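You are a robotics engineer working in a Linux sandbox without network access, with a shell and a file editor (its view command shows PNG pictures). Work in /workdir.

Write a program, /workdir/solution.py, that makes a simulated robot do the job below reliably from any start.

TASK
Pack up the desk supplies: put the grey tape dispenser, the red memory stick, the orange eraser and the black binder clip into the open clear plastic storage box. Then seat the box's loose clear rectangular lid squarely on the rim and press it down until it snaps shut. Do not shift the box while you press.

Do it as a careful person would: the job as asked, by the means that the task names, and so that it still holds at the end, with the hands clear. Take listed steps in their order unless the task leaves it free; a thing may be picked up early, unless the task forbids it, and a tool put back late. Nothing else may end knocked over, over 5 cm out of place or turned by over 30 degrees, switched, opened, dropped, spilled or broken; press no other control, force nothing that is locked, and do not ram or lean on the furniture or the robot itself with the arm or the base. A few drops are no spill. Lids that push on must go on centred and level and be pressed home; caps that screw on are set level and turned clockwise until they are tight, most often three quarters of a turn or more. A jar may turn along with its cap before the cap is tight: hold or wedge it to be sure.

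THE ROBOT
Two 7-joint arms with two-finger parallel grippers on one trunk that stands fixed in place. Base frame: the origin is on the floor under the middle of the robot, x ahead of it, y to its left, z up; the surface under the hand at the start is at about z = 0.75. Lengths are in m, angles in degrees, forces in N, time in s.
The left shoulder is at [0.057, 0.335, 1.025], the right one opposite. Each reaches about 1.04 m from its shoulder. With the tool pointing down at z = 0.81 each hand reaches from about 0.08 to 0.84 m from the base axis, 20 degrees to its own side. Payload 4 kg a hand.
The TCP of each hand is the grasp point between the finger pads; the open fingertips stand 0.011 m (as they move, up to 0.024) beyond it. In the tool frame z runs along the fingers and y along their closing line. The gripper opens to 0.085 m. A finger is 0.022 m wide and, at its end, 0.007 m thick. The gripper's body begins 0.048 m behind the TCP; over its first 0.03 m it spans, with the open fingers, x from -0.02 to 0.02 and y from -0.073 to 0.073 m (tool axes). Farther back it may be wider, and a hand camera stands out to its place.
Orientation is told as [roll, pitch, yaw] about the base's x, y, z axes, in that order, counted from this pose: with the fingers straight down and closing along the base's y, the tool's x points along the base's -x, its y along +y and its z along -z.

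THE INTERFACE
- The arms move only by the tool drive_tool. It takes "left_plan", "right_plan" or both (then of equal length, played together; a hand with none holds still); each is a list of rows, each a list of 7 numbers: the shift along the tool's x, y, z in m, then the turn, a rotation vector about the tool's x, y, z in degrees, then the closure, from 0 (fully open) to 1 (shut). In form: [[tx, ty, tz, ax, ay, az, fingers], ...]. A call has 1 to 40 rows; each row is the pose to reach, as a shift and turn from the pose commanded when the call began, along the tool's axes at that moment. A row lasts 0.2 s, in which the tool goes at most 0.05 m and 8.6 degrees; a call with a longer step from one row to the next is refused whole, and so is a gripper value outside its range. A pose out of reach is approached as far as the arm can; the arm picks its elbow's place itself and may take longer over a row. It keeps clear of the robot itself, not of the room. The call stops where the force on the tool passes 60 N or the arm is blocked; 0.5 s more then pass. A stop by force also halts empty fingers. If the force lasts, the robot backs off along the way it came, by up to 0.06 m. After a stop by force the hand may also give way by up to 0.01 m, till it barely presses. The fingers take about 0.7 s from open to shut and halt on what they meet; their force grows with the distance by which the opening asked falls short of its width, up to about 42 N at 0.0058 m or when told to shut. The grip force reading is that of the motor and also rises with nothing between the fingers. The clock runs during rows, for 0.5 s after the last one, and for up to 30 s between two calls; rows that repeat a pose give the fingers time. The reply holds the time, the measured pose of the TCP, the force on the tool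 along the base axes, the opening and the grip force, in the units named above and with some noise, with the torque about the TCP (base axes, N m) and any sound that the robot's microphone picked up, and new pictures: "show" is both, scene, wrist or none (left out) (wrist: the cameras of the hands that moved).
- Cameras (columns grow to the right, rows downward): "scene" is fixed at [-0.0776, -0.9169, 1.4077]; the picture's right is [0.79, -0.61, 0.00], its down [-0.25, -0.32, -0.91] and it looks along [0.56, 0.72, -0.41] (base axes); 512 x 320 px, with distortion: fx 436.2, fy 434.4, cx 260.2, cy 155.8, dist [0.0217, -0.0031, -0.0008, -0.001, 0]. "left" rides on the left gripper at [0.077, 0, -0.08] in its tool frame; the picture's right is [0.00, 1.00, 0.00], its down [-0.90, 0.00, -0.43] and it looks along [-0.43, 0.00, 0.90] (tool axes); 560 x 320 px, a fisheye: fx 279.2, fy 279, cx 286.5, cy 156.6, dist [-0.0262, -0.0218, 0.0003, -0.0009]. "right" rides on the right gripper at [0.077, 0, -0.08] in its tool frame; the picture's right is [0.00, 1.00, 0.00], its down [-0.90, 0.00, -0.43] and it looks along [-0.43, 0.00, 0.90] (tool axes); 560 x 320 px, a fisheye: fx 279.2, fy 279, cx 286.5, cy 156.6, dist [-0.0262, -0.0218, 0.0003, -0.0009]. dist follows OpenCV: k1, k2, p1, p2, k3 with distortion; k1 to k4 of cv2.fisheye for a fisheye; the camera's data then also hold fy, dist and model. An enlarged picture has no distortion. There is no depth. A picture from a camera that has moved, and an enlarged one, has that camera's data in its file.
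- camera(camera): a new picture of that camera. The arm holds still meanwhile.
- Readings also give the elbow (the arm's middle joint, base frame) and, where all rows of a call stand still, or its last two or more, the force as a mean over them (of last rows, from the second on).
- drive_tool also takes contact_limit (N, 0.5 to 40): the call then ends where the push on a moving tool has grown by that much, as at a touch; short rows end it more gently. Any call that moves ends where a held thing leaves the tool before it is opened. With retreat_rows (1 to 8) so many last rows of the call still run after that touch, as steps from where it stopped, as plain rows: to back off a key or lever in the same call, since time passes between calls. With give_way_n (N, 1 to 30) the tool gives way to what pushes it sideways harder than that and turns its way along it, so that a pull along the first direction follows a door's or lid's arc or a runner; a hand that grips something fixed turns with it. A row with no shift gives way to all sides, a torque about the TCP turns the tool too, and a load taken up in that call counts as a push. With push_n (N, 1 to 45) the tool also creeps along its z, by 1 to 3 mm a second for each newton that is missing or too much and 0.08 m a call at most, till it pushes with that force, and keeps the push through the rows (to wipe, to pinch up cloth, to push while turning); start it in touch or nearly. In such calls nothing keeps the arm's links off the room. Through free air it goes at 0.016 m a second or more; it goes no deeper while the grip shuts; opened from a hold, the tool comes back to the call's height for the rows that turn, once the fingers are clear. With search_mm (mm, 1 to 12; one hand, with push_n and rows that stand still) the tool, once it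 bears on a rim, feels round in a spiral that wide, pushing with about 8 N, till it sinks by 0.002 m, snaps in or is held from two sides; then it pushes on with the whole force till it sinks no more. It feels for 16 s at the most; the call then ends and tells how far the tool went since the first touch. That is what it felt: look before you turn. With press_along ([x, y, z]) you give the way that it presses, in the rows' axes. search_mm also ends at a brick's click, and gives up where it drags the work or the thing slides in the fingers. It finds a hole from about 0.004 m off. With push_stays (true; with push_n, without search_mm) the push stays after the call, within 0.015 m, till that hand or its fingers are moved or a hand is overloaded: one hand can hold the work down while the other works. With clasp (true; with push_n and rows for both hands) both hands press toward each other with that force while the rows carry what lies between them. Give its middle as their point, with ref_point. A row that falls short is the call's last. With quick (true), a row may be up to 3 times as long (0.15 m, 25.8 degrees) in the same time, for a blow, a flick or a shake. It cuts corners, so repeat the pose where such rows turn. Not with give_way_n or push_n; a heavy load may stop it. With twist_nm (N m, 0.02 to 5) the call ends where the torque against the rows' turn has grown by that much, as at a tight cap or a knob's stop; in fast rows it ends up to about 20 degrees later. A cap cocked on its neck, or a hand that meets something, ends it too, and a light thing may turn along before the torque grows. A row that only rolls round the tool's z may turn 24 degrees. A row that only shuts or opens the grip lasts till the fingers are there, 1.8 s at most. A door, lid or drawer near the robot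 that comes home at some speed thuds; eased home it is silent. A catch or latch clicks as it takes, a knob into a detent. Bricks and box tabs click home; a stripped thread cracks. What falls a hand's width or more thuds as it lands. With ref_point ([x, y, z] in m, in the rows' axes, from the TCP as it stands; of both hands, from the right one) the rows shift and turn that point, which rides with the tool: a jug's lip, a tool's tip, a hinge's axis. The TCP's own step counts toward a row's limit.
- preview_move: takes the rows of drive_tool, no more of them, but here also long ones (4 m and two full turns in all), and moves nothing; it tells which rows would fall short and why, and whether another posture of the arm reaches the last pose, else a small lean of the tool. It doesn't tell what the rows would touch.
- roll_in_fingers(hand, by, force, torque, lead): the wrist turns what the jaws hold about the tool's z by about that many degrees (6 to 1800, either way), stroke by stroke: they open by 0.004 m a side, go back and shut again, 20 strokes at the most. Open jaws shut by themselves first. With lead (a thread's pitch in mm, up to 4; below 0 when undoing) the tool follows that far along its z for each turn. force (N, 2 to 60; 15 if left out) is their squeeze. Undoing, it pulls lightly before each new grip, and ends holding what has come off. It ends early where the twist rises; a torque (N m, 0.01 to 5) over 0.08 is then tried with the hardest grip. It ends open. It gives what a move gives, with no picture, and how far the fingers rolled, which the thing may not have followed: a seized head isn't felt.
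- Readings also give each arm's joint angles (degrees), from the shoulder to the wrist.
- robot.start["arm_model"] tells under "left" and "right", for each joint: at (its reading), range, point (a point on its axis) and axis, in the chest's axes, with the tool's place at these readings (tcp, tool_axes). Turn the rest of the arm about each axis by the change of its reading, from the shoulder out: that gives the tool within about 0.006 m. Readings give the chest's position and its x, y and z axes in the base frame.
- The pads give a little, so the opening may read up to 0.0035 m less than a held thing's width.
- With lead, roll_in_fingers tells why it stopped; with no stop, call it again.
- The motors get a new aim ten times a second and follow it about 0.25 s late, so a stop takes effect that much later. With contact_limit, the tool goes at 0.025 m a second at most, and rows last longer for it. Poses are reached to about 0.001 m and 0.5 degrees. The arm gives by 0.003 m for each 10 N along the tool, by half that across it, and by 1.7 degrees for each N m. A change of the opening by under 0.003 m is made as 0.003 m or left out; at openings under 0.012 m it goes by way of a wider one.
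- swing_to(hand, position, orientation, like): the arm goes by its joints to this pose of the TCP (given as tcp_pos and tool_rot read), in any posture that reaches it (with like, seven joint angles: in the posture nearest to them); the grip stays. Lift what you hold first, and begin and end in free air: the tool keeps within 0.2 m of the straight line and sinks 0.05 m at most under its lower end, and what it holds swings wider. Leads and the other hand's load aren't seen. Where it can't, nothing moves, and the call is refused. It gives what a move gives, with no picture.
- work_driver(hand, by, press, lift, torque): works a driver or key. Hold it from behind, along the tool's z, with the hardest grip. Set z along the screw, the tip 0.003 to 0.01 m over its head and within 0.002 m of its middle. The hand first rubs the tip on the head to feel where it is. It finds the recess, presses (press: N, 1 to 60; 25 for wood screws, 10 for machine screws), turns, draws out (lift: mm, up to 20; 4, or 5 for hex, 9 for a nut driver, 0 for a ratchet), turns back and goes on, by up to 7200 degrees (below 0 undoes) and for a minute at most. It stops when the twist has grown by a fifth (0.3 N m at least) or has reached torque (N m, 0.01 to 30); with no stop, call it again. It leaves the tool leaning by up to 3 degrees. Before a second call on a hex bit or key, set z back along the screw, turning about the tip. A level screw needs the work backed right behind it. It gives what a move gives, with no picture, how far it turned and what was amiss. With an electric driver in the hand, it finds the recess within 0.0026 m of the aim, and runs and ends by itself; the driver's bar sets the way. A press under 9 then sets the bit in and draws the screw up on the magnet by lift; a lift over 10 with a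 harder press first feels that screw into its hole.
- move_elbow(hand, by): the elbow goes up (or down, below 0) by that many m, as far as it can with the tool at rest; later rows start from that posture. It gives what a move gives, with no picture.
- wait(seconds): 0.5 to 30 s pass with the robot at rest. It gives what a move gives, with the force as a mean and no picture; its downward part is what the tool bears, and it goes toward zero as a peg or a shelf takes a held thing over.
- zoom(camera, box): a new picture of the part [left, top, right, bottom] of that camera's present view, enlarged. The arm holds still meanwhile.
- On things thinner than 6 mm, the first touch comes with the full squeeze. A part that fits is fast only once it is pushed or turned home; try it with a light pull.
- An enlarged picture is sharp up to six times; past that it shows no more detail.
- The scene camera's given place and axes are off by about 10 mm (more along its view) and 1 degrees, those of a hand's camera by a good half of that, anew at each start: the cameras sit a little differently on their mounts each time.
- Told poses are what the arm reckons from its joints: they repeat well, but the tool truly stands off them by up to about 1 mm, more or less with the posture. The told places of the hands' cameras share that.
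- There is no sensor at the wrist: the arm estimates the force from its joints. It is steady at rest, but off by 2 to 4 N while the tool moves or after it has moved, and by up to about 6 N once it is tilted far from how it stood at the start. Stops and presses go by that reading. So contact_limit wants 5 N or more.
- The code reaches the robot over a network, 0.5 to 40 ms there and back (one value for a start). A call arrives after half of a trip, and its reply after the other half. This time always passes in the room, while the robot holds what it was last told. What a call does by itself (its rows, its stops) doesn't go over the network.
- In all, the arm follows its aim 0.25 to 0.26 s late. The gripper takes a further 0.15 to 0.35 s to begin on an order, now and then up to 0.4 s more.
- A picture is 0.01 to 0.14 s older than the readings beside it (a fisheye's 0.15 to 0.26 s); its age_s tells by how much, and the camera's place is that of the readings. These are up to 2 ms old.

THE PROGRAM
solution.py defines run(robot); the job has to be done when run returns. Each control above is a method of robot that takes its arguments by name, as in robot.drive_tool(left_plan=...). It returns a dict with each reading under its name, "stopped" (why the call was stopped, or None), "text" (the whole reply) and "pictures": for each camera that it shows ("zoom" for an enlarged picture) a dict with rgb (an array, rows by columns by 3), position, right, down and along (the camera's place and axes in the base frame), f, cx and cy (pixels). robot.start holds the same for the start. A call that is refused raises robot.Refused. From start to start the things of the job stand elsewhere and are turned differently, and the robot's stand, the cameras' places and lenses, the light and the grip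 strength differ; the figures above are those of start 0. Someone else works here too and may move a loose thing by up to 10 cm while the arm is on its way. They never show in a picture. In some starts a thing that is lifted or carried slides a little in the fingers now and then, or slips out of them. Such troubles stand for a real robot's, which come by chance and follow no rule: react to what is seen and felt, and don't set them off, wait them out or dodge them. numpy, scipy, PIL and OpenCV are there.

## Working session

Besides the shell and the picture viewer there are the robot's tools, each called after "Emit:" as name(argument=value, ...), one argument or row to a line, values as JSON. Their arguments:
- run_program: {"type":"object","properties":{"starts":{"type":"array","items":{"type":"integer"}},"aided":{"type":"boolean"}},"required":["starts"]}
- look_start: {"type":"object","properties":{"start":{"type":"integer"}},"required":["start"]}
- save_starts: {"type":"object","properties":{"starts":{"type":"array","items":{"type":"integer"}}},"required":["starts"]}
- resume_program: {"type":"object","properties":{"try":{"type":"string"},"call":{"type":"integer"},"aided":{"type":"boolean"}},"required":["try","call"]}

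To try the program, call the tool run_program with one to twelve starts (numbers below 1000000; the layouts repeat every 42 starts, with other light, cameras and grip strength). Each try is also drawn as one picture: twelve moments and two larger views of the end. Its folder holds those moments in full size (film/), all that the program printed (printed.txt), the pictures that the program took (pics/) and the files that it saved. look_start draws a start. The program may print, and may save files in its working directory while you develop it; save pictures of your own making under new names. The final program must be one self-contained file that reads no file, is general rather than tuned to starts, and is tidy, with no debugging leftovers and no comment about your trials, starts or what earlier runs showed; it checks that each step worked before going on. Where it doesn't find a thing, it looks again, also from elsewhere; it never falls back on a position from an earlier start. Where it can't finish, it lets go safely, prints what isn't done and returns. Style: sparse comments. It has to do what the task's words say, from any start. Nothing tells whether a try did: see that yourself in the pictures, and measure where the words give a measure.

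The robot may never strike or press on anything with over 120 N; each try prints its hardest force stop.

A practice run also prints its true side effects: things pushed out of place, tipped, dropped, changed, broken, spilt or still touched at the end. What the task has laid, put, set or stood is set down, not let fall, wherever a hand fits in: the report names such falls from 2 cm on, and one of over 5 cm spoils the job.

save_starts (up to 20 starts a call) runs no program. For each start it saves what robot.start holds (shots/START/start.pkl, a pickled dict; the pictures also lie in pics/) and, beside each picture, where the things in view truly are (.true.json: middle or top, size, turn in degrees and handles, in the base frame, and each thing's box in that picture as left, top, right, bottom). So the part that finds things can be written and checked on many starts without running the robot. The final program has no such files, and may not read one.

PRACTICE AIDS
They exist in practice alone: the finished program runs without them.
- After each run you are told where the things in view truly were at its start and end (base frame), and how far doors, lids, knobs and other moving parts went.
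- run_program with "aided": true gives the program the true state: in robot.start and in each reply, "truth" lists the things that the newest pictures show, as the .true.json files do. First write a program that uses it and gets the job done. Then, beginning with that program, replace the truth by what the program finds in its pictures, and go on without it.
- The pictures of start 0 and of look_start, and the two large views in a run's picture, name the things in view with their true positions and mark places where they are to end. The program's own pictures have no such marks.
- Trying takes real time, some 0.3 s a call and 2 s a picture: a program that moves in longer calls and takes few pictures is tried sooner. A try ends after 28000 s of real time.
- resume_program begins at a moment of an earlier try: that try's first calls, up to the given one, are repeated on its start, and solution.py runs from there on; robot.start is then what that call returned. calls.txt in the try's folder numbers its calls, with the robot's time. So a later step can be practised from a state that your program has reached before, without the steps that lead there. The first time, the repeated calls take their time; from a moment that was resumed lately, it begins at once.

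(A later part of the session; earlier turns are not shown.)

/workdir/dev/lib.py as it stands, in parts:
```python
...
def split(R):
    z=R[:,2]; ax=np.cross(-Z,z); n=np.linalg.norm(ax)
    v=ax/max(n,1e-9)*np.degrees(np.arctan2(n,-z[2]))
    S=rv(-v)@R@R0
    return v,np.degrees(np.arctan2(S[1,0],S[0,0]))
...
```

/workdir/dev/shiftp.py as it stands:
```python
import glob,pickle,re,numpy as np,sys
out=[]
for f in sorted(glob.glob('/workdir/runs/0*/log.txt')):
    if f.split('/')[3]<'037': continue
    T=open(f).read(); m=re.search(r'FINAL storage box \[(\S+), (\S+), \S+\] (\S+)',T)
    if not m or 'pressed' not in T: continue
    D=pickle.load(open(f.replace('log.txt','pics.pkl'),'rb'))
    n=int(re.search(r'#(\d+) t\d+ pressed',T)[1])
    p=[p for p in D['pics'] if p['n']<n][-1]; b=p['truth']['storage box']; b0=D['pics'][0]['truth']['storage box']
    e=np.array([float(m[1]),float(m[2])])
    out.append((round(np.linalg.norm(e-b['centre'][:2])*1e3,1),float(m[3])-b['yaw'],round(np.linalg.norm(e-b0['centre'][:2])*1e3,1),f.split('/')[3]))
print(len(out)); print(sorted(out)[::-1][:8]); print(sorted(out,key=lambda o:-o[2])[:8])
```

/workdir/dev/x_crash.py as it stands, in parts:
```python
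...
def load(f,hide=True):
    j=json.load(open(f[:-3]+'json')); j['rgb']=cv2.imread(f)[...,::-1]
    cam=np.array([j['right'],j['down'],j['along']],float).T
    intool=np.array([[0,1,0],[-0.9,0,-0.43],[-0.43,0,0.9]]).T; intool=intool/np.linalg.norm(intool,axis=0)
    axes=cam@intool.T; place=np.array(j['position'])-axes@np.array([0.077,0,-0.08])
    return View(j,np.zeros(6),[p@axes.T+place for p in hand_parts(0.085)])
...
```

View /workdir/viz/a.png

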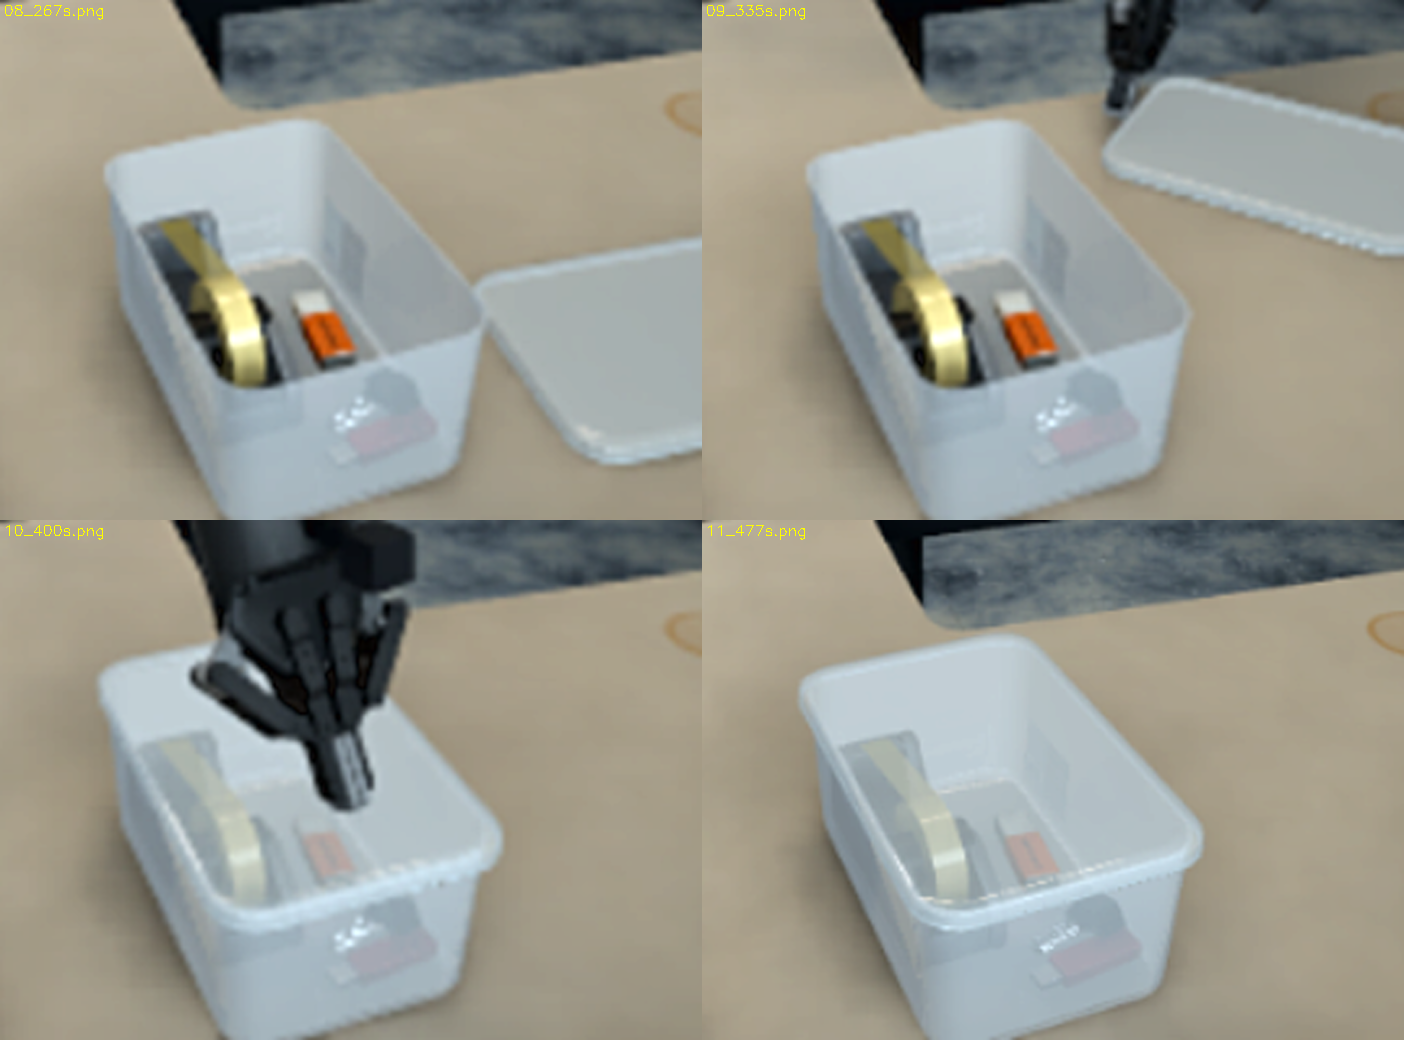

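```bash
cd /workdir && python - <<'E'
import cv2,numpy as np,glob
rows=[]
for run,(x0,y0,x1,y1) in (('088_start866563',(105,200,305,330)),('089_start504634',(160,180,360,310))):
    fs=sorted(glob.glob(f'/workdir/runs/{run}/film/*.png'))
    ims=[]
    for f in [fs[0]]+fs[3:6]+fs[-4:]:
        im=cv2.imread(f)[y0:y1,x0:x1]
        im=cv2.resize(cv2.convertScaleAbs(im,alpha=1.6,beta=-40),None,fx=2.2,fy=2.2,interpolation=cv2.INTER_CUBIC)
        for x in range(0,im.shape[1],44): cv2.line(im,(x,0),(x,im.shape[0]),(0,180,0),1)
        cv2.putText(im,f.split('/')[-1],(3,15),0,.5,(0,255,255),1)
        ims.append(im)
    rows+= [np.hstack(ims[:4]),np.hstack(ims[4:])]
cv2.imwrite('/workdir/viz/a.png',np.vstack(rows))
E
```

```text
(no output)
```

View /workdir/viz/a.png

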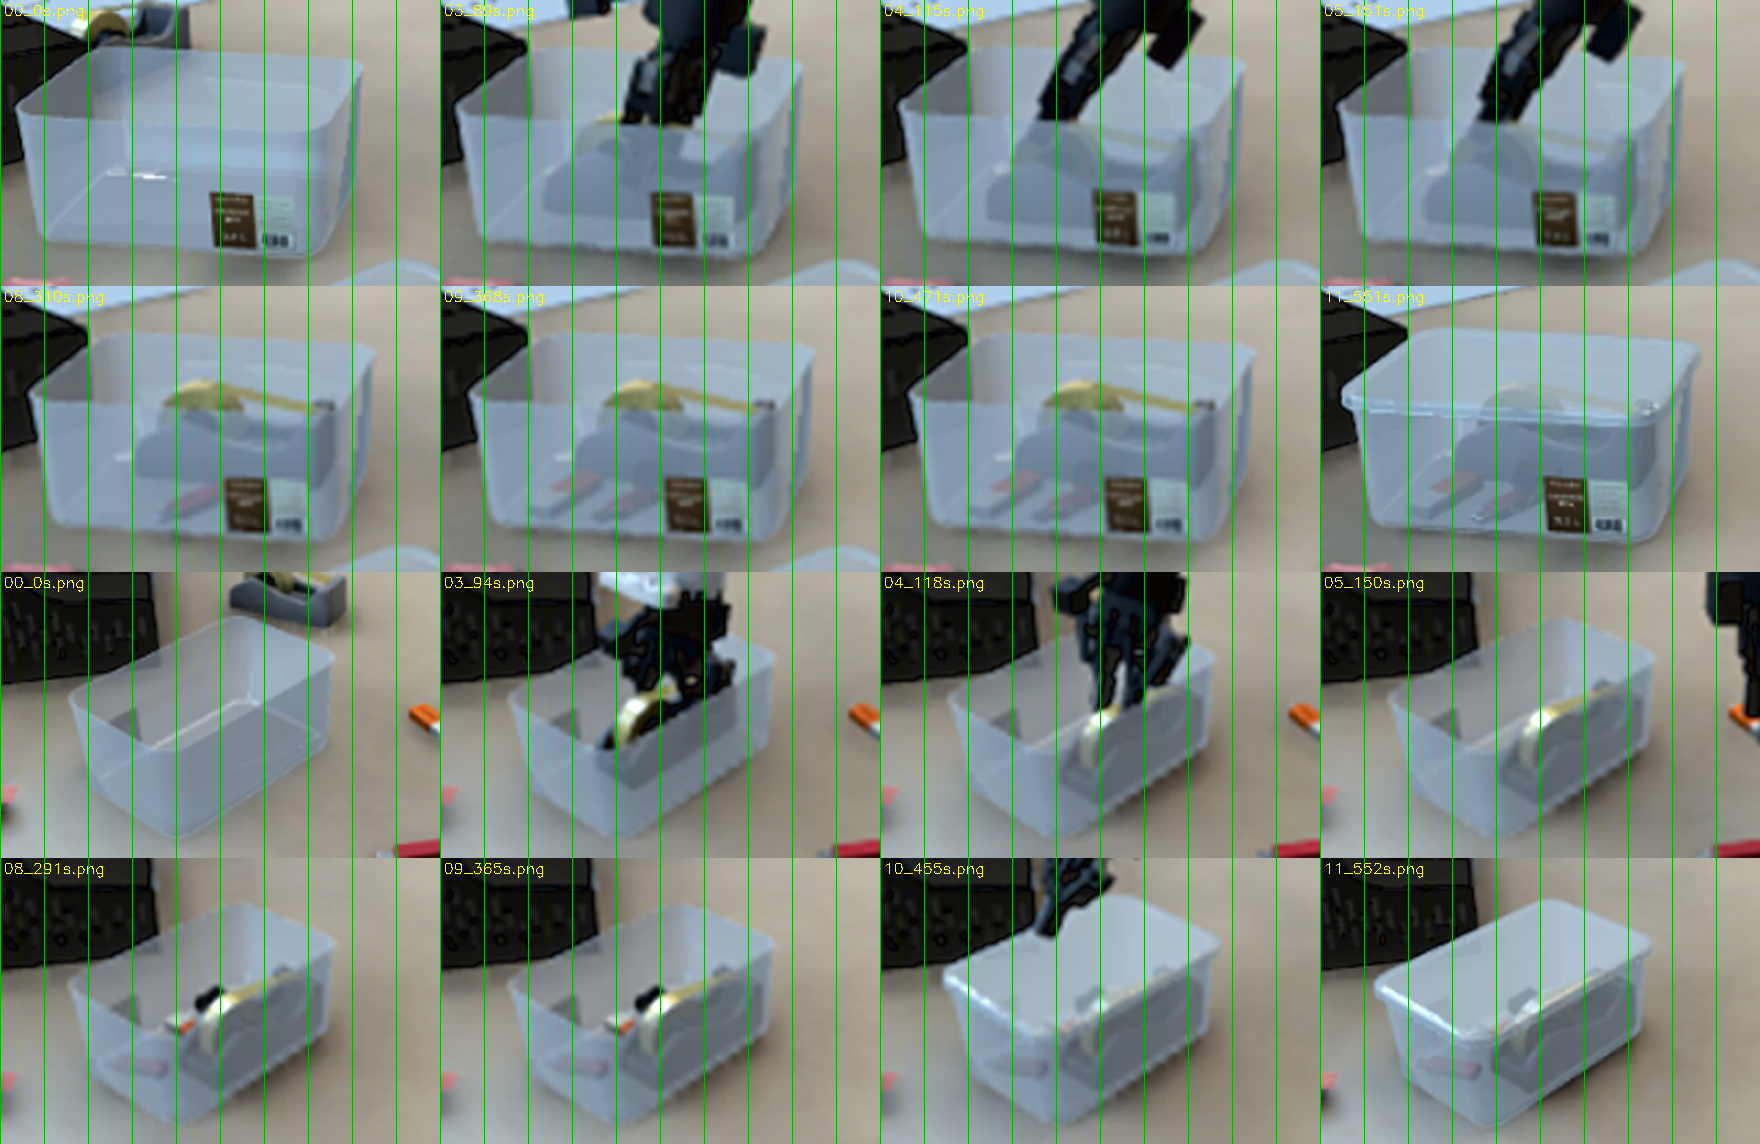

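```bash
cd /workdir && python dev/shiftp.py; cat dev/build.py; cat dev/debug.py; cat dev/x_seatm.py | head -40
```

```text
import sys,os,re
src=''.join(open('/workdir/src/'+f).read() for f in sorted(os.listdir('/workdir/src')) if f.endswith('.py'))
if sys.argv[1]=='final':
    src=''.join(l for l in src.splitlines(True) if not re.match(r'\s*note\(',l))
else:
    src+=open('/workdir/dev/debug.py').read()
    for f in sys.argv[2:]: src+=open(f).read()
src=re.sub(r'\n+(# -{20})',r'\n\n\n\1',src)
compile(src,'solution.py','exec')
open('/workdir/solution.py','w').write(src); print(len(src.splitlines()),'lines')


# ================= DEV ONLY
import pickle, time, traceback
DBG = dict(truth={}, pics=[], n=0, t=0.0, last=None)
def _true(th):
    t = DBG['truth'].get('box lid' if th.name == 'lid' else th.name)
    return t and th.at(t['centre'], t['yaw'] + 90 * (th.name == CLIP.name))
def _fmt(v):
    if isinstance(v, Thing):
        s = f'<{v.name[:6]} {v.xy[0]:.3f},{v.xy[1]:.3f},{wrap(v.yaw):.0f}'
        t = _true(v)
        if t: s += f' err {(v.xy[0]-t.xy[0])*1e3:.1f},{(v.xy[1]-t.xy[1])*1e3:.1f},{wrap(v.yaw-t.yaw,180 if v.size[0]>0.2 else 360):.1f}'
        return s + '>'
    if isinstance(v, (float, np.floating)): return f'{v:.4g}' if abs(v) > 1 else f'{v:.4f}'
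    if isinstance(v, np.ndarray): return '[' + ' '.join(f'{x:.3g}' for x in v.ravel()) + ']'
    if isinstance(v, tuple): return '(' + ' '.join(map(_fmt, v)) + ')'
    return str(v)
LOG = []
def note(*a, site=None):
    LOG.append(f"#{DBG['n']} t{DBG['t']:.0f} " + ' '.join(map(_fmt, a)))
    if site: DBG['site'] = site
class Proxy:
    def __init__(s, r): s.r = r; s.start = r.start; s.seen(r.start, 'start', {})
    def seen(s, rep, name, k):
        if name == 'preview_move': return note('   PREVIEW', rep['text'][:300])
        for t in rep.get('truth') or []:
            o = DBG['truth'].get(t['name'])
            if o and t['name'] in ('storage box', 'box lid', *[i.name for i in ITEMS]):
                d = np.subtract(t['centre'], o['centre'])
                if np.linalg.norm(d) > 0.0025 or abs(wrap(t['yaw'] - o['yaw'])) > 2:
                    note('   TRUE', t['name'], t['centre'], t['yaw'], 'tilt', t.get('tilt'), t.get('foot_top_z'))
            DBG['truth'][t['name']] = t
        if 'left_tcp_pos' in rep: DBG['last'] = rep; DBG['t'] = rep['t']
        odd = [l for l in rep.get('text', '').split('\n') if l and not l.startswith(('t:', 'left_', 'right_', 'chest', 'left joints', 'right joints'))]
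        if odd and name not in ('camera', 'start'):
            note('   SAYS', name, ' | '.join(odd)[:260], *[(h[0], np.array(rep[h + '_tcp_pos']), np.array(rep[h + '_ft_force']), np.round(rep[h + '_joint angles'])) for h in HANDS if h + '_plan' in k])
        for h in HANDS:
            if h + '_plan' in k and rep[h + '_joint angles'][5] < 0: note('   WRIST', h, np.round(rep[h + '_joint angles']))
        if 'left_tcp_pos' in rep and name != 'camera':
            DBG.setdefault('joints', []).append((DBG['n'], name, *[(np.array(rep[h + '_tcp_pos']), np.array(rep[h + '_tool_rot']), np.array(rep[h + '_joint angles'])) for h in HANDS]))
        if name == 'camera':
            h = k['camera']; r = DBG['last']
            DBG['pics'].append(dict(n=DBG['n'], hand=h, pic=rep['pictures'][h], pose=(np.array(r[h + '_tcp_pos']), from_rpy(r[h + '_tool_rot'])), width=r[h + '_width'], truth=dict(DBG['truth'])))
    def __getattr__(s, name):
        f = getattr(s.r, name)
        if name == 'Refused': return f
        def call(**k):
            DBG['n'] += 1
            rep = f(**k); s.seen(rep, name, k); return rep
        return call
_run = run
def run(robot):
    t0 = time.process_time()
    try: _run(Proxy(robot))
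    except Exception: LOG.append(traceback.format_exc()); print(LOG[-1][-600:])
    for n in ('box lid', 'storage box'):
        t = DBG['truth'].get(n)
        if t: LOG.append(f"#999 t0 FINAL {n} {t['centre']} {t['yaw']} {t.get('tilt')} {t.get('foot_top_z')}")
    open('log.txt', 'w').write('\n'.join(LOG) + '\n')
    s = DBG.get('site')
    pickle.dump(DBG.get('joints'), open('joints.pkl', 'wb'))
    pickle.dump(dict(pics=DBG['pics'], mounts=s and s.mounts, front_edge=s and s.front_edge), open('pics.pkl', 'wb'))
    print('calls', DBG['n'], 'pics', len(DBG['pics']), 'cpu', round(time.process_time() - t0))
from common import *
import common
np.set_printoptions(precision=0,suppress=True,linewidth=200)
import re
def margins(lid,obstacles,gap):
    out={}
    for style in STYLES:
        if abs(clasp_axis(lid,style)-90)>68: continue
        row=[]
        for hand in HANDS:
            place,axes=clasp_poses(hand,lid,style,LEANS,gap)
            r=np.minimum(reach_margin(hand,place,axes,STRETCH),reach_margin(hand,place+UP*(CARRIED_FOOT-lid.foot),axes,STRETCH))
            pts=posed(SHUT_HAND,place,axes); c=np.min([t.gap(pts).min(1)-0.005 for t in obstacles],0)
            i=np.minimum(r,c).argmax(); row.append(f'{hand[0]} lean {LEANS[i]:.0f} reach {r[i]*1000:.0f} room {c[i]*1000:.0f}')
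        print('   ',gap,style.span,style.facing,' | '.join(row))
for d in ('085_start260','085_start76070','079_start76070','064_start218','063_start209','053_start167'):
    D=pickle.load(open(f'/workdir/runs/{d}/pics.pkl','rb')); P=D['pics']; M=D['mounts']; fe=D['front_edge']
    L=open(f'/workdir/runs/{d}/log.txt').read()
    b=[float(x) for x in re.search(r'calibrated right <storag ([-\d.]+),([-\d.]+),([-\d]+)',L).groups()]
    clutter=find_tall_clutter(mkview(P[7],M['right'],P[7]['width']),fe)
    print(d,b)
    seat=LID.at(b[:2],b[2],SEATED_FOOT)
    for gap in ((0.012,0.005) if d in('085_start260','063_start209') else (0.005,)): margins(seat,clutter,gap)Traceback (most recent call last):
  File "/workdir/dev/shiftp.py", line 9, in <module>
    p=[p for p in D['pics'] if p['n']<n][-1]; b=p['truth']['storage box']; b0=D['pics'][0]['truth']['storage box']
      ~~~~~~~~~~~~~~~~~~~~~~~~~~~~~~~~~~^^^^
IndexError: list index out of range
```

```bash
cd /workdir && cat src/b_motion.py
```

```text
# ---------------------------------------------------------------- arms

def between(hand, start, end, step=0.045, spin=8.0, rows=None):
    """Evenly spaced poses up to `end`; the turn never goes round behind the wrist."""
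    (tilt0, facing0), (tilt1, facing1) = tilt_and_facing(hand, *start), tilt_and_facing(hand, *end)
    sweep = np.hypot(np.linalg.norm(tilt1 - tilt0), facing1 - facing0) * 1.1
    rows = rows or int(max(np.linalg.norm(end[0] - start[0]) / step, sweep / spin)) + 1
    t = np.arange(1, rows + 1)[:, None] / rows
    axes = turn(tilt0 + (tilt1 - tilt0) * t) @ attitude(facing0 + (facing1 - facing0) * t[:, 0])
    return list(zip(start[0] + (end[0] - start[0]) * t, axes))


class Arms:
    """Cartesian moves in the base frame on top of the robot's relative rows."""

    def __init__(self, robot):
        self.robot = robot
        self.reply = robot.start
        self.closure = {hand: 0.0 for hand in HANDS}
        self.aim = {hand: self.pose(hand) for hand in HANDS}
        self.snapped = self.lost = False

    def pose(self, hand):
        return np.array(self.reply[hand + "_tcp_pos"]), from_rpy(self.reply[hand + "_tool_rot"])

    def width(self, hand):
        return self.reply[hand + "_width"]

    def force(self, hand):
        return np.array(self.reply[hand + "_ft_force"])

    def holds(self, hand):
        return not self.lost and self.width(hand) > (1 - self.closure[hand]) * FULL_OPENING + 0.002

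    def leans_back(self, hand):
        return self.reply[hand + "_joint angles"][1] < 0

    def rows(self, hand, poses):
        start, start_axes = self.aim[hand]
        return [[*map(float, start_axes.T @ (place - start)),
                 *map(float, Rotation.from_matrix(start_axes.T @ axes).as_rotvec(degrees=True)),
                 float(self.closure[hand])] for place, axes in poses]

    def plans(self, paths):
        return {hand + "_plan": self.rows(hand, poses) for hand, poses in paths.items()}

    def would_reach(self, paths):
        return "fall short" not in self.robot.preview_move(**self.plans(paths))["text"]

    def order(self, control, **arguments):
        """Calls a control; False if the robot refused, stopped or fell short."""
        try:
            self.reply = control(**arguments)
        except self.robot.Refused as refusal:
            print("Refused:", refusal)
            return False
        self.snapped |= "snap" in self.reply["text"]
        self.lost |= "left the tool" in self.reply["text"]
        return not self.reply["stopped"] and "out of reach" not in self.reply["text"]

    def play(self, paths, rest=0, **options):
        """Plays the hands' paths together; False if they didn't get to the end."""
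        paths = {hand: poses + poses[-1:] * rest for hand, poses in paths.items()}
        count = len(next(iter(paths.values())))
        size = 40 if count <= 40 else 30
        for first in range(0, count, size):
            parts = {hand: poses[first:first + size] for hand, poses in paths.items()}
            halted = not self.order(self.robot.drive_tool, **self.plans(parts), **options)
            for hand, poses in parts.items():
                self.aim[hand] = self.pose(hand) if halted else poses[-1]
            if halted:
                return False
        return True

    def move(self, hand, place, axes=None, step=0.045, **options):
        end = place, self.aim[hand][1] if axes is None else axes
        return self.play({hand: between(hand, self.aim[hand], end, step)}, **options)

    def move_both(self, poses, step=0.045, **options):
        rows = max(len(between(hand, self.aim[hand], pose, step)) for hand, pose in poses.items())
        return self.play({hand: between(hand, self.aim[hand], pose, rows=rows) for hand, pose in poses.items()}, **options)

    def set_fingers(self, hand, width):
        self.closure[hand] = 1 - width / FULL_OPENING
        self.play({hand: [self.aim[hand]]}, rest=1)

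    def swing(self, hand, place, axes):
        arrived = self.order(self.robot.swing_to, hand=hand, position=[float(v) for v in place],
                             orientation=[float(v) for v in to_rpy(axes)], like=list(READY_JOINTS))
        self.aim[hand] = self.pose(hand)
        return arrived
```

```bash
cd /workdir && cat > dev/shiftp.py <<'E'
import glob,pickle,re,numpy as np,sys
out=[]
lo=sys.argv[1] if len(sys.argv)>1 else '050'
for f in sorted(glob.glob('/workdir/runs/0*/log.txt')):
    if f.split('/')[3]<lo: continue
    T=open(f).read(); m=re.search(r'FINAL storage box \[(\S+), (\S+), \S+\] (\S+)',T)
    if not m or 'pressed' not in T: continue
    D=pickle.load(open(f.replace('log.txt','pics.pkl'),'rb'))
    n=int(re.search(r'#(\d+) t\d+ pressed',T)[1])
    ps=[p for p in D['pics'] if p['n']<n and 'storage box' in p['truth']]
    if not ps: continue
    b=ps[-1]['truth']['storage box']; b0=ps[0]['truth']['storage box']
    e=np.array([float(m[1]),float(m[2])])
    out.append((round(np.linalg.norm(e-b['centre'][:2])*1e3,1),round(float(m[3])-b['yaw'],1),round(np.linalg.norm(e-b0['centre'][:2])*1e3,1),T.count(' slid '),f.split('/')[3]))
print(len(out))
for o in sorted(out)[::-1][:14]: print(*o)
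import collections
for k in range(5): 
    v=[o[0] for o in out if o[3]==k]
    if v: print('drags',k,len(v),np.round(np.percentile(v,[50,90,100]),1))
E
python dev/shiftp.py
python - <<'E'
import glob,re,collections
# number of drags in v6 final runs cannot be read; count calls after the last preview
for d in sorted(glob.glob('/workdir/runs/08[6-9]_*')):
    L=open(d+'/calls.txt').read().splitlines()
    i=max(k for k,l in enumerate(L) if 'preview' in l)
    print(d.split('/')[-1][:16],len(L)-i,end=' | ')
E
```

```text
34
15.6 7.0 19.2 0 085_start260
5.4 -2.0 5.0 1 079_start76070
4.1 0.0 5.4 1 063_start230
2.2 0.0 2.2 1 085_start76070
2.2 0.0 2.2 1 085_start230
2.2 0.0 2.2 1 053_start187
2.2 0.0 1.0 0 064_start237
2.0 0.0 5.4 1 053_start145
2.0 0.0 4.1 0 064_start271
2.0 0.0 2.2 1 053_start167
2.0 0.0 2.2 0 085_start121
1.4 0.0 27.3 0 053_start153
1.4 0.0 2.8 0 054_start153
1.4 0.0 2.0 1 064_start218
drags 0 17 [ 1.   2.1 15.6]
drags 1 17 [1.4 3.  5.4]
086_start166464 46 | 086_start356545 17 | 086_start370112 29 | 086_start496982 17 | 086_start58473 29 | 086_start599874 17 | 086_start667337 17 | 086_start677018 17 | 086_start697869 17 | 086_start778779 17 | 086_start81202 17 | 086_start951438 63 | 087_start202060 17 | 087_start299806 17 | 087_start51015 17 | 087_start590660 17 | 087_start595544 46 | 087_start699512 17 | 087_start776969 17 | 087_start846840 29 | 087_start885181 17 | 087_start896199 46 | 088_start106369 17 | 088_start181926 46 | 088_start249233 46 | 088_start449868 17 | 088_start5599 17 | 088_start590763 46 | 088_start604361 17 | 088_start739270 46 | 088_start796698 46 | 088_start866563 29 | 089_start105953 46 | 089_start112426 46 | 089_start154918 46 | 089_start315200 46 | 089_start421255 17 | 089_start450619 46 | 089_start498645 17 | 089_start504634 63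 | 089_start507647 29 | 089_start72173 17 | 
```

```bash
cd /workdir && cat dev/x_press.py; grep -A40 -m1 ' pressed ' runs/079_start76070/log.txt | cut -c1-230; echo; grep -A40 -m1 ' pressed ' runs/063_start230/log.txt | cut -c1-200 | grep -v SAYS; python dev/build.py dev
```

```text
def _run(robot):
    site = Site(robot); arms = site.arms
    robot.camera(camera='right'); robot.r.camera(camera='scene'); robot.wait(seconds=0.5)
    box, lid = _true(BOX), _true(LID)
    site.box = box.at(box.xy, box.yaw + 0.7)
    site.clutter = []
    p = Presser(site)
    err = arms.pose('right')[0] - p.above
    note('belief error', err * 1000, to_rpy(p.axes), to_rpy(arms.pose('right')[1]), box, lid, (lid.xy - box.xy) * 1000)
    if np.linalg.norm(err[:2]) < 0.01:
        site.box = box.at(box.xy + err[:2], box.yaw + 0.7)
    site.lid = LID.at(site.box.xy, site.box.yaw, SEATED_FOOT)
    arms.closure['left'] = 1.0
    old = Presser.press
    def press(self, spot, *a, **k):
        r = old(self, spot, *a, **k)
        t, b = DBG['truth']['box lid'], DBG['truth']['storage box']
        note('   LID', np.subtract(t['centre'], b['centre']) * 1000, t['yaw'], b['yaw'], t.get('tilt'), t.get('foot_top_z'), b['centre'])
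        return r
    Presser.press = press
    note('result', press_lid(site))
#182 t450 pressed 5 [0.000325 0.000339 0.00581] [2 -1.7 1.4] False
#185 t457    SAYS drive_tool stopped in row 9 (right hand): the force on the tool changed by as much as was asked; the commanded pose now lies on the row's line, as far along as the tool got (r [0.836 -0.013 0.888] [1.2 0.1 -0.4] 
#185 t457 pressed 5 [-7.06e-06 0.000164 0.00571] [1.2 0.1 -0.4] False
#188 t464    SAYS drive_tool stopped in row 8 (right hand): the force on the tool changed by as much as was asked; the commanded pose now lies on the row's line, as far along as the tool got (r [0.782 -0.0856 0.888] [0 0.5 1.5] [4
#188 t464 pressed 5 [0.000341 -0.000449 0.00581] [0 0.5 1.5] False
#191 t471    SAYS drive_tool stopped in row 9 (right hand): the force on the tool changed by as much as was asked; the commanded pose now lies on the row's line, as far along as the tool got (r [0.827 -0.163 0.885] [0.3 -0.6 0.4] 
#191 t471 pressed 5 [0.000256 0.000413 0.00301] [0.3 -0.6 0.4] False
#194 t479    SAYS drive_tool stopped in row 10 (right hand): the force on the tool changed by as much as was asked; the commanded pose now lies on the row's line, as far along as the tool got (r [0.881 -0.0915 0.885] [0.8 -0.3 0] 
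#194 t479 pressed 5 [-0.000192 -0.000573 0.00311] [0.8 -0.3 0] False
#195 t480 square up [5.71 5.81 3.01 3.11] [-0.941 1.06 0]
#197 t484    SAYS drive_tool stopped in row 10 (right hand): the force on the tool changed by as much as was asked; the commanded pose now lies on the row's line, as far along as the tool got (r [0.855 -0.114 0.886] [1 0.5 1.9] [3
#197 t484 pressed 5 [0.00041 0.000941 0.00341] [1 0.5 1.9] False
#199 t485    TRUE box lid [0.837, -0.084, 0.855] -94 tilt 3 [0.844, 0.866]
#199 t488 slid [-0.0033 0.003 -0.0011] [3.7 -1.6 6.3]
#200 t488    TRUE box lid [0.835, -0.082, 0.851] -95 tilt 0 [0.846, 0.856]
#200 t489    SAYS drive_tool heard: snap (r [0.849 -0.108 0.898] [0.8 0.4 -0.8] [3 61 -34 50 40 44 -17])
#202 t496    SAYS drive_tool stopped in row 11 (right hand): the force on the tool changed by as much as was asked; the commanded pose now lies on the row's line, as far along as the tool got (r [0.835 -0.0137 0.882] [0.2 -0.9 0.3
#202 t496 pressed 5 [-0.000607 -0.000536 0.000108] [0.2 -0.9 0.3] True
#205 t504    SAYS drive_tool stopped in row 10 (right hand): the force on the tool changed by as much as was asked; the commanded pose now lies on the row's line, as far along as the tool got (r [0.781 -0.0853 0.882] [0.4 -0.6 1] 
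#205 t504 pressed 5 [0.000141 -0.000149 0.000208] [0.4 -0.6 1] True
#208 t512    SAYS drive_tool stopped in row 11 (right hand): the force on the tool changed by as much as was asked; the commanded pose now lies on the row's line, as far along as the tool got (r [0.826 -0.163 0.882] [-1 0.2 0.9] [
#208 t512 pressed 5 [-0.000644 0.000213 0.000108] [-1 0.2 0.9] True
#211 t519    SAYS drive_tool stopped in row 11 (right hand): the force on the tool changed by as much as was asked; the commanded pose now lies on the row's line, as far along as the tool got (r [0.881 -0.0911 0.882] [1.1 -1.3 1.1
#211 t519 pressed 5 [-9.19e-05 -0.000173 0.000108] [1.1 -1.3 1.1] True
#212 t520 square up [0.108 0.208 0.108 0.108] [0 0 0]
#214 t527    SAYS drive_tool stopped in row 19 (right hand): the force on the tool changed by as much as was asked; the commanded pose now lies on the row's line, as far along as the tool got (r [0.832 -0.0884 0.882] [1.3 -0.8 0.9
#214 t527 pressed 20 [0.00112 -0.000361 -0.000192] [1.3 -0.8 0.9] True
#999 t0 FINAL box lid [0.836, -0.082, 0.851] -95.0 0 [0.846, 0.856]
#999 t0 FINAL storage box [0.836, -0.082, 0.801] 84.0 0 [0.75, 0.852]

#189 t442 pressed 5 [0.000688 3.82e-05 0.00414] [-0.4 -0.4 2] False
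#192 t449 pressed 5 [-0.000396 -0.000511 0.00464] [0.1 -0.8 0.8] False
#195 t456 pressed 5 [-7.9e-05 0.000149 0.00144] [-0.5 -0.7 2.9] False
#198 t464 pressed 5 [0.000472 -1.24e-05 0.00194] [0 -0.1 0.9] False
#201 t471 pressed 5 [-0.000245 -0.000672 0.00454] [1.2 -1.2 0.7] False
#202 t472 square up [4.64 1.44 1.94 4.54] [1.02 -0.979 0]
#204 t479 pressed 5 [0.000399 0.00056 0.00104] [0 -0.8 1.8] False
#206 t480    TRUE tape dispenser [0.74, -0.033, 0.79] -1.0000 tilt 0 [0.754, 0.826]
#206 t480    TRUE storage box [0.756, 0.005, 0.801] 1.0000 tilt 0 [0.75, 0.852]
#206 t480    TRUE memory stick [0.829, 0.035, 0.759] 69 tilt 0 [0.754, 0.765]
#206 t480    TRUE eraser [0.762, 0.033, 0.76] 90 tilt 0 [0.754, 0.766]
#206 t480    TRUE binder clip [0.726, 0.033, 0.762] -2 tilt 0 [0.754, 0.771]
#206 t480    TRUE box lid [0.757, 0.008, 0.853] -180 tilt 3 [0.844, 0.862]
#206 t483 slid [0.0039 -0.0018 -0.0015] [-4.5 1.6 9.6]
#207 t483    TRUE box lid [0.756, 0.005, 0.851] -179 tilt 0 [0.846, 0.856]
#209 t491 pressed 5 [-9.59e-05 -0.000611 -0.00126] [-0.8 -0.5 2.2] False
#212 t499 pressed 5 [-0.000179 0.000449 -0.000963] [0.1 -1.3 2.3] True
#215 t507 pressed 5 [0.000472 -1.24e-05 -0.00116] [0 -1.4 2.2] True
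#218 t515 pressed 5 [-0.000345 -0.000172 -0.00106] [0 -0.8 1.2] True
#219 t516 square up [-1.26 -0.963 -1.16 -1.06] [0 0 0]
#221 t522 pressed 20 [0.000188 0.000738 -0.00136] [0 -1.7 2.4] True
#999 t0 FINAL box lid [0.757, 0.006, 0.851] -180.0 0 [0.846, 0.856]
#999 t0 FINAL storage box [0.757, 0.006, 0.801] 1.0 0 [0.75, 0.852]
1785 lines
```

Emit:
run_program(
  starts=[504634,951438],
  aided=true,
)

```text
start 504634: the program ran to its end; ended at 432 s after 186 calls; force stops 0; side effects: none; picture: runs/090_start504634/film.png
truly, at the start (base frame, m): tape dispenser middle [0.686, -0.383, 0.786], turned -35.0 degrees; storage box middle [0.79, -0.05, 0.801], turned 41.0 degrees; memory stick middle [0.618, 0.122, 0.755], turned 2.0 degrees; eraser middle [0.556, -0.078, 0.756], turned 114.0 degrees; binder clip middle [0.595, 0.231, 0.758], turned 125.0 degrees
truly, at the end (base frame, m): tape dispenser middle [0.751, -0.034, 0.79], turned 43.0 degrees; storage box middle [0.791, -0.049, 0.801], turned 42.0 degrees; memory stick middle [0.862, -0.013, 0.759], turned 113.0 degrees; eraser middle [0.833, -0.047, 0.76], turned -44.0 degrees; binder clip middle [0.796, -0.087, 0.762], turned 40.0 degrees; clear report folder cover flap middle [0.693, -0.676, 0.754], turned to -0.0 degrees (shut 0.0, open 180.0); report folder middle [0.693, -0.677, 0.753], turned 90.0 degrees; display headset middle [0.845, 0.584, 0.792], turned -60.0 degrees
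truly, parts that move: clear report folder cover flap turns from 0 (shut) to 180 (open) degrees: -0 at the start, -0 to -0 on the way, -0 at the end; stapler arm turns from -22 (shut) to 0 (open) degrees: -22 at the start, -22 to -22 on the way, -22 at the end; clip box lid turns from 0 (shut) to 150 (open) degrees: -0 at the start, -0 to -0 on the way, -0 at the end; left cable flap turns from 0 (shut) to 100 (open) degrees: -0 at the start, -0 to -0 on the way, -0 at the end
The box is packed and shut.
calls 186 pics 50 cpu 41

start 951438: the program ran to its end; ended at 471 s after 202 calls; force stops 0; side effects: none; picture: runs/090_start951438/film.png
truly, at the start (base frame, m): tape dispenser middle [0.492, -0.242, 0.786], turned 48.0 degrees; storage box middle [0.761, -0.063, 0.801], turned 27.0 degrees; memory stick middle [0.548, 0.213, 0.755], turned -144.0 degrees; eraser middle [0.643, -0.227, 0.756], turned -172.0 degrees; binder clip middle [0.678, 0.326, 0.758], turned 48.0 degrees
truly, at the end (base frame, m): tape dispenser middle [0.728, -0.038, 0.79], turned 28.0 degrees; storage box middle [0.762, -0.062, 0.801], turned 28.0 degrees; memory stick middle [0.841, -0.057, 0.759], turned 150.0 degrees; eraser middle [0.79, -0.083, 0.76], turned -63.0 degrees; binder clip middle [0.76, -0.102, 0.762], turned 26.0 degrees; clear report folder cover flap middle [0.643, -0.676, 0.754], turned to -0.0 degrees (shut 0.0, open 180.0); report folder middle [0.643, -0.677, 0.753], turned 90.0 degrees; display headset middle [0.795, 0.584, 0.792], turned -60.0 degrees; display book cover flap middle [0.666, -0.813, 0.768], turned to -0.0 degrees (shut 0.0, open 180.0); display book middle [0.668, -0.812, 0.764], turned -162.0 degrees
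truly, parts that move: clear report folder cover flap turns from 0 (shut) to 180 (open) degrees: -0 at the start, -0 to -0 on the way, -0 at the end; display book cover flap turns from 0 (shut) to 180 (open) degrees: -0 at the start, -0 to -0 on the way, -0 at the end; stapler arm turns from -22 (shut) to 0 (open) degrees: -22 at the start, -22 to -22 on the way, -22 at the end; clip box lid turns from 0 (shut) to 150 (open) degrees: -0 at the start, -0 to -0 on the way, -0 at the end; left cable flap turns from 0 (shut) to 100 (open) degrees: -0 at the start, -0 to -0 on the way, -0 at the end
The box is packed and shut.
calls 202 pics 46 cpu 40
```

```bash
cd /workdir && sed -n 170,192p runs/089_start504634/calls.txt; grep -n preview runs/086_start951438/calls.txt | tail -1;  wc -l runs/086_start951438/calls.txt; python dev/build.py dev dev/x_press.py; for d in runs/090_*; do grep -A60 -m1 ' pressed ' $d/log.txt | grep -v SAYS | grep -v 'TRUE [tme]' | grep -v 'TRUE bi'| cut -c1-150; done
```

```text
170 397.9 s drive_tool
171 399.9 s drive_tool
172 399.9 s preview_move
173 402.6 s drive_tool
174 408.7 s drive_tool
175 410.2 s drive_tool
176 412.3 s drive_tool
177 413.8 s drive_tool
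178 415.5 s drive_tool
179 419.3 s drive_tool
180 422.9 s drive_tool
181 424.1 s drive_tool
182 426.5 s drive_tool
183 427.4 s drive_tool
184 430.9 s drive_tool
185 433.2 s drive_tool
186 434.2 s drive_tool
187 438.3 s drive_tool
188 440.5 s drive_tool
189 441.4 s drive_tool
190 445.5 s drive_tool
191 447.8 s drive_tool
192 448.7 s drive_tool
157:157 351.0 s preview_move
219 runs/086_start951438/calls.txt
1808 lines
#180 t420 pressed 5 [0.000482 -5.77e-05 -0.000263] [-2.7 1.7 2.8] False
#183 t426 pressed 20 [0.000282 0.000442 -0.000263] [-3.1 2.3 3] True
#999 t0 FINAL box lid [0.79, -0.049, 0.851] -138.0 0 [0.846, 0.856]
#999 t0 FINAL storage box [0.791, -0.049, 0.801] 42.0 0 [0.75, 0.852]
#167 t389 pressed 5 [0.000519 -0.000179 0.00264] [0.8 0.1 1.2] False
#170 t397 pressed 5 [0.000306 -0.000126 0.000338] [0.9 0.3 0.9] False
#173 t404 pressed 5 [5.04e-05 -0.000355 0.00254] [0.9 0.4 2.3] False
#176 t412 pressed 5 [-0.00157 0.000167 0.00514] [0.2 0 1.7] False
#179 t419 pressed 5 [-0.000412 9.6e-05 0.00254] [0.5 0 2.4] False
#180 t420 square up [0.338 2.54 5.14 2.54] [-0.886 -0.465 0]
#182 t425 pressed 5 [0.000281 0.000205 0.00174] [0.3 -0.4 2.4] False
#184 t427    TRUE box lid [0.762, -0.061, 0.853] -152 tilt 2 [0.845, 0.862]
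#184 t429 slid [-0.0027 -0.0017 -0.0003] [3.7 0.4 9.3]
#187 t436 pressed 5 [0.000606 -0.000226 0.000238] [-0.8 0.2 2] True
#190 t443 pressed 5 [-0.00105 -0.000555 0.000438] [0.6 -0.9 1.3] True
#193 t450 pressed 5 [0.000832 -0.000133 0.000438] [0.6 -0.8 2.2] True
#196 t458 pressed 5 [-0.000112 9.6e-05 0.000338] [-1 0 1.9] True
#197 t459 square up [0.238 0.438 0.438 0.338] [0 0 0]
#199 t466 pressed 20 [0.000419 -0.000279 0.000438] [-1.5 -1.4 5.2] True
#999 t0 FINAL box lid [0.762, -0.062, 0.851] -152.0 0 [0.846, 0.856]
#999 t0 FINAL storage box [0.762, -0.062, 0.801] 28.0 0 [0.75, 0.852]
```

Emit:
resume_program(
  try="runs/089_start504634",
  call=180,
  aided=true,
)

```text
start 504634: the program ran to its end; ended at 509 s after 40 calls; force stops 0; side effects: none; picture: runs/091_start504634/film.png
truly, at the start (base frame, m): tape dispenser middle [0.686, -0.383, 0.786], turned -35.0 degrees; storage box middle [0.79, -0.05, 0.801], turned 41.0 degrees; memory stick middle [0.618, 0.122, 0.755], turned 2.0 degrees; eraser middle [0.556, -0.078, 0.756], turned 114.0 degrees; binder clip middle [0.595, 0.231, 0.758], turned 125.0 degrees
truly, at the end (base frame, m): tape dispenser middle [0.757, -0.038, 0.79], turned 41.0 degrees; storage box middle [0.797, -0.049, 0.801], turned 41.0 degrees; memory stick middle [0.872, -0.019, 0.759], turned -24.0 degrees; eraser middle [0.818, -0.07, 0.76], turned -48.0 degrees; binder clip middle [0.786, -0.108, 0.762], turned 42.0 degrees; box lid middle [0.796, -0.049, 0.851], turned -139.0 degrees; torn wrapper middle [1.016, -0.015, 0.757], its own corners [[0.978, -0.04, 0.751], [1.045, -0.04, 0.767], [1.054, 0.01, 0.753], [0.985, 0.013, 0.77]], 89% lying open; stapler arm middle [1.091, 0.058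, 0.795], turned to -22.0 degrees (shut -22.0, open 0.0); stapler middle [1.092, 0.06, 0.763], turned -104.0 degrees; tissue pack middle [1.122, -0.052, 0.783]; display headset middle [0.845, 0.584, 0.792], turned -60.0 degrees; file rack middle [0.993, -0.414, 0.891], turned -86.0 degrees
truly, parts that move: clear report folder cover flap turns from 0 (shut) to 180 (open) degrees: -0 at the start, -0 to -0 on the way, -0 at the end; stapler arm turns from -22 (shut) to 0 (open) degrees: -22 at the start, -22 to -22 on the way, -22 at the end; clip box lid turns from 0 (shut) to 150 (open) degrees: -0 at the start, -0 to -0 on the way, -0 at the end; left cable flap turns from 0 (shut) to 100 (open) degrees: -0 at the start, -0 to -0 on the way, -0 at the end
calls 39 pics 1 cpu 0
```

```bash
cd /workdir && cp final_v6.py solution.py; grep -v SAYS runs/091_start504634/log.txt | grep -v 'TRUE [tme]' | grep -v 'TRUE bi'| cut -c1-220
```

```text
#2 t424 belief error [-0.898 -0.266 0.037] [0 30 -159] [-0.3 30.1 -159] <storag 0.790,-0.050,41 err 0.0,0.0,0.0> <lid 0.788,-0.050,-139 err 0.0,0.0,0.0> [-2 0]
#5 t429 pressed 5 [0.0004 0.001 0.00334] [-1.6 1 3.4] False
#6 t430    LID [-2 0 54] -139 41 3 [0.845, 0.866] [0.79, -0.05, 0.801]
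#8 t436 pressed 5 [-9.8e-05 -0.000292 0.00454] [-3 2 2.8] False
#9 t436    LID [-2 0 54] -139 41 3 [0.844, 0.866] [0.79, -0.05, 0.801]
#11 t443 pressed 5 [0.000161 0.000568 0.00144] [-2.2 2.1 2.1] False
#12 t444    LID [-2 0 54] -139 41 3 [0.844, 0.866] [0.79, -0.05, 0.801]
#14 t450 pressed 5 [-0.000502 -0.000607 0.00254] [-3.3 1.4 1.1] False
#15 t451    LID [-2 0 54] -139 41 3 [0.845, 0.865] [0.79, -0.05, 0.801]
#17 t458 pressed 5 [0.000238 -6.79e-05 0.00554] [-2 1.1 2.1] False
#18 t459    LID [-2 1 54] -139 41 2 [0.845, 0.865] [0.79, -0.05, 0.801]
#18 t459 square up [4.54 1.44 2.54 5.54] [1.41 -0.0814 0]
#20 t465 pressed 5 [0.000597 0.000765 0.00214] [-2 1.3 1.6] False
#22 t466    TRUE storage box [0.795, -0.049, 0.801] 41 tilt 0 [0.75, 0.852]
#22 t466    TRUE box lid [0.795, -0.048, 0.853] -139 tilt 3 [0.844, 0.862]
#22 t469 slid [0.0064 0.0006 -0.0017] [-8.1 1.9 9.8]
#23 t470    LID [0 0 53] -139 41 2 [0.845, 0.863] [0.796, -0.049, 0.801]
#25 t474    TRUE box lid [0.796, -0.05, 0.851] -139 tilt 0 [0.846, 0.856]
#25 t477 pressed 5 [2.04e-06 -0.000692 -6.3e-05] [-2.7 0.6 0.8] False
#26 t478    LID [0 0 50] -139 41 0 [0.846, 0.856] [0.796, -0.049, 0.801]
#28 t484 pressed 5 [-0.000339 -3.17e-05 -0.000263] [-2.7 0.7 2.1] True
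#29 t485    LID [0 0 50] -139 41 0 [0.846, 0.856] [0.796, -0.049, 0.801]
#31 t492 pressed 5 [0.000698 9.25e-05 -0.000263] [-3 2 1.4] True
#32 t493    LID [0 0 50] -139 41 0 [0.846, 0.856] [0.796, -0.049, 0.801]
#34 t500 pressed 5 [0.000538 3.21e-05 -0.000363] [-2.4 1.4 1.2] True
#35 t501    LID [0 0 50] -139 41 0 [0.846, 0.856] [0.796, -0.049, 0.801]
#35 t501 square up [-0.063 -0.263 -0.263 -0.363] [0 0 0]
#37 t508 pressed 20 [9.99e-05 -0.0005 -0.000263] [-4 0.9 3.8] True
#38 t509    LID [-1 0 50] -139 41 0 [0.846, 0.856] [0.797, -0.049, 0.801]
#39 t509 result True
#999 t0 FINAL box lid [0.796, -0.049, 0.851] -139.0 0 [0.846, 0.856]
#999 t0 FINAL storage box [0.797, -0.049, 0.801] 41.0 0 [0.75, 0.852]
```

```bash
cd /workdir && python - <<'E'
import glob,re,numpy as np
for f in sorted(glob.glob('runs/0*/log.txt')):
    if f.split('/')[1]<'040': continue
    L=open(f).read().splitlines()
    out=[]
    for l in L:
        if ' square up ' in l or ' slid ' in l: out.append(re.sub(r'^#\d+ t\d+ ','',l).replace('square up','S'))
    if any('slid' in o for o in out):
        n=sum('slid' in o for o in out)
        s=[o for o in out if o.startswith('slid')]
        d=[np.round(np.linalg.norm([float(x) for x in re.search(r'\[(.*?)\]',o)[1].split()][:2])*1e3,1) for o in s]
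        print(f.split('/')[1][:16],n,*d,'|',*[re.search(r'\[.*?\]',o)[0] for o in out if o.startswith('S')][:-1])
E
```

```text
042_start32 1 1.9 | [2.84 4.94 2.84 -0.164]
043_start32 1 3.5 | [2.24 4.24 2.14 -0.364]
043_start41 1 5.9 | [5.15 5.05 2.45 1.85]
043_start72 1 6.7 | [2.94 5.54 5.64 2.94]
043_start99 1 3.8 | [3.14 4.54 2.24 -0.063]
046_start125 1 7.0 | [1.45 5.45 6.45 3.05]
046_start134 1 6.8 | [3.41 6.81 7.01 4.21]
046_start74 1 3.4 | [2.24 4.84 2.94 1.44]
047_start116 1 6.1 | [5.54 5.54 2.84 2.64]
047_start121 1 3.1 | [0.508 2.41 4.51 2.11]
047_start122 1 6.7 | [5.74 5.74 2.84 3.04]
047_start123 1 6.4 | [5.61 5.51 2.91 3.01]
047_start124 1 2.6 | [0.436 2.34 4.84 2.44]
053_start145 1 3.5 | [0.638 5.04 5.64 2.34]
053_start167 1 6.8 | [2.15 5.55 5.55 2.65]
053_start176 1 3.0 | [2.31 4.51 2.01 0.108]
053_start183 1 3.4 | [3.14 5.24 3.24 1.74]
053_start187 1 2.1 | [0.238 2.04 4.44 2.34]
054_start187 1 4.8 | [0.838 4.74 5.74 2.44]
058_start798291 1 2.6 | [2.41 4.71 2.41 -0.0873]
063_start209 1 2.6 | [2.35 4.55 2.65 1.05]
063_start230 1 4.3 | [4.64 1.44 1.94 4.54]
064_start218 1 3.8 | [1.21 3.41 1.51 -0.192]
065_start798291 1 5.0 | [6.06 5.76 3.06 3.16]
069_start734956 1 6.0 | [4.04 6.64 6.94 4.14]
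070_start171373 1 4.3 | [2.36 4.26 2.56 0.96]
079_start76070 1 4.5 | [5.71 5.81 3.01 3.11]
081_start76070 1 4.0 | [2.31 4.61 2.11 -0.0918]
083_start76070 1 4.9 | [-1.49 -2.69 -2.99 -0.192] [2.31 4.41 2.31 -0.192]
084_start76070 2 6.0 3.7 | [-1.39 -2.79 -2.59 -1.29] [3.21 5.91 6.01 3.01] [2.91 4.61 2.11 -0.0918]
085_start230 1 2.9 | [1.54 0.237 1.94 3.64]
085_start76070 1 3.1 | [3.11 4.61 2.31 0.108]
090_start951438 1 3.2 | [0.338 2.54 5.14 2.54]
091_start504634 1 6.4 | [4.54 1.44 2.54 5.54]
```

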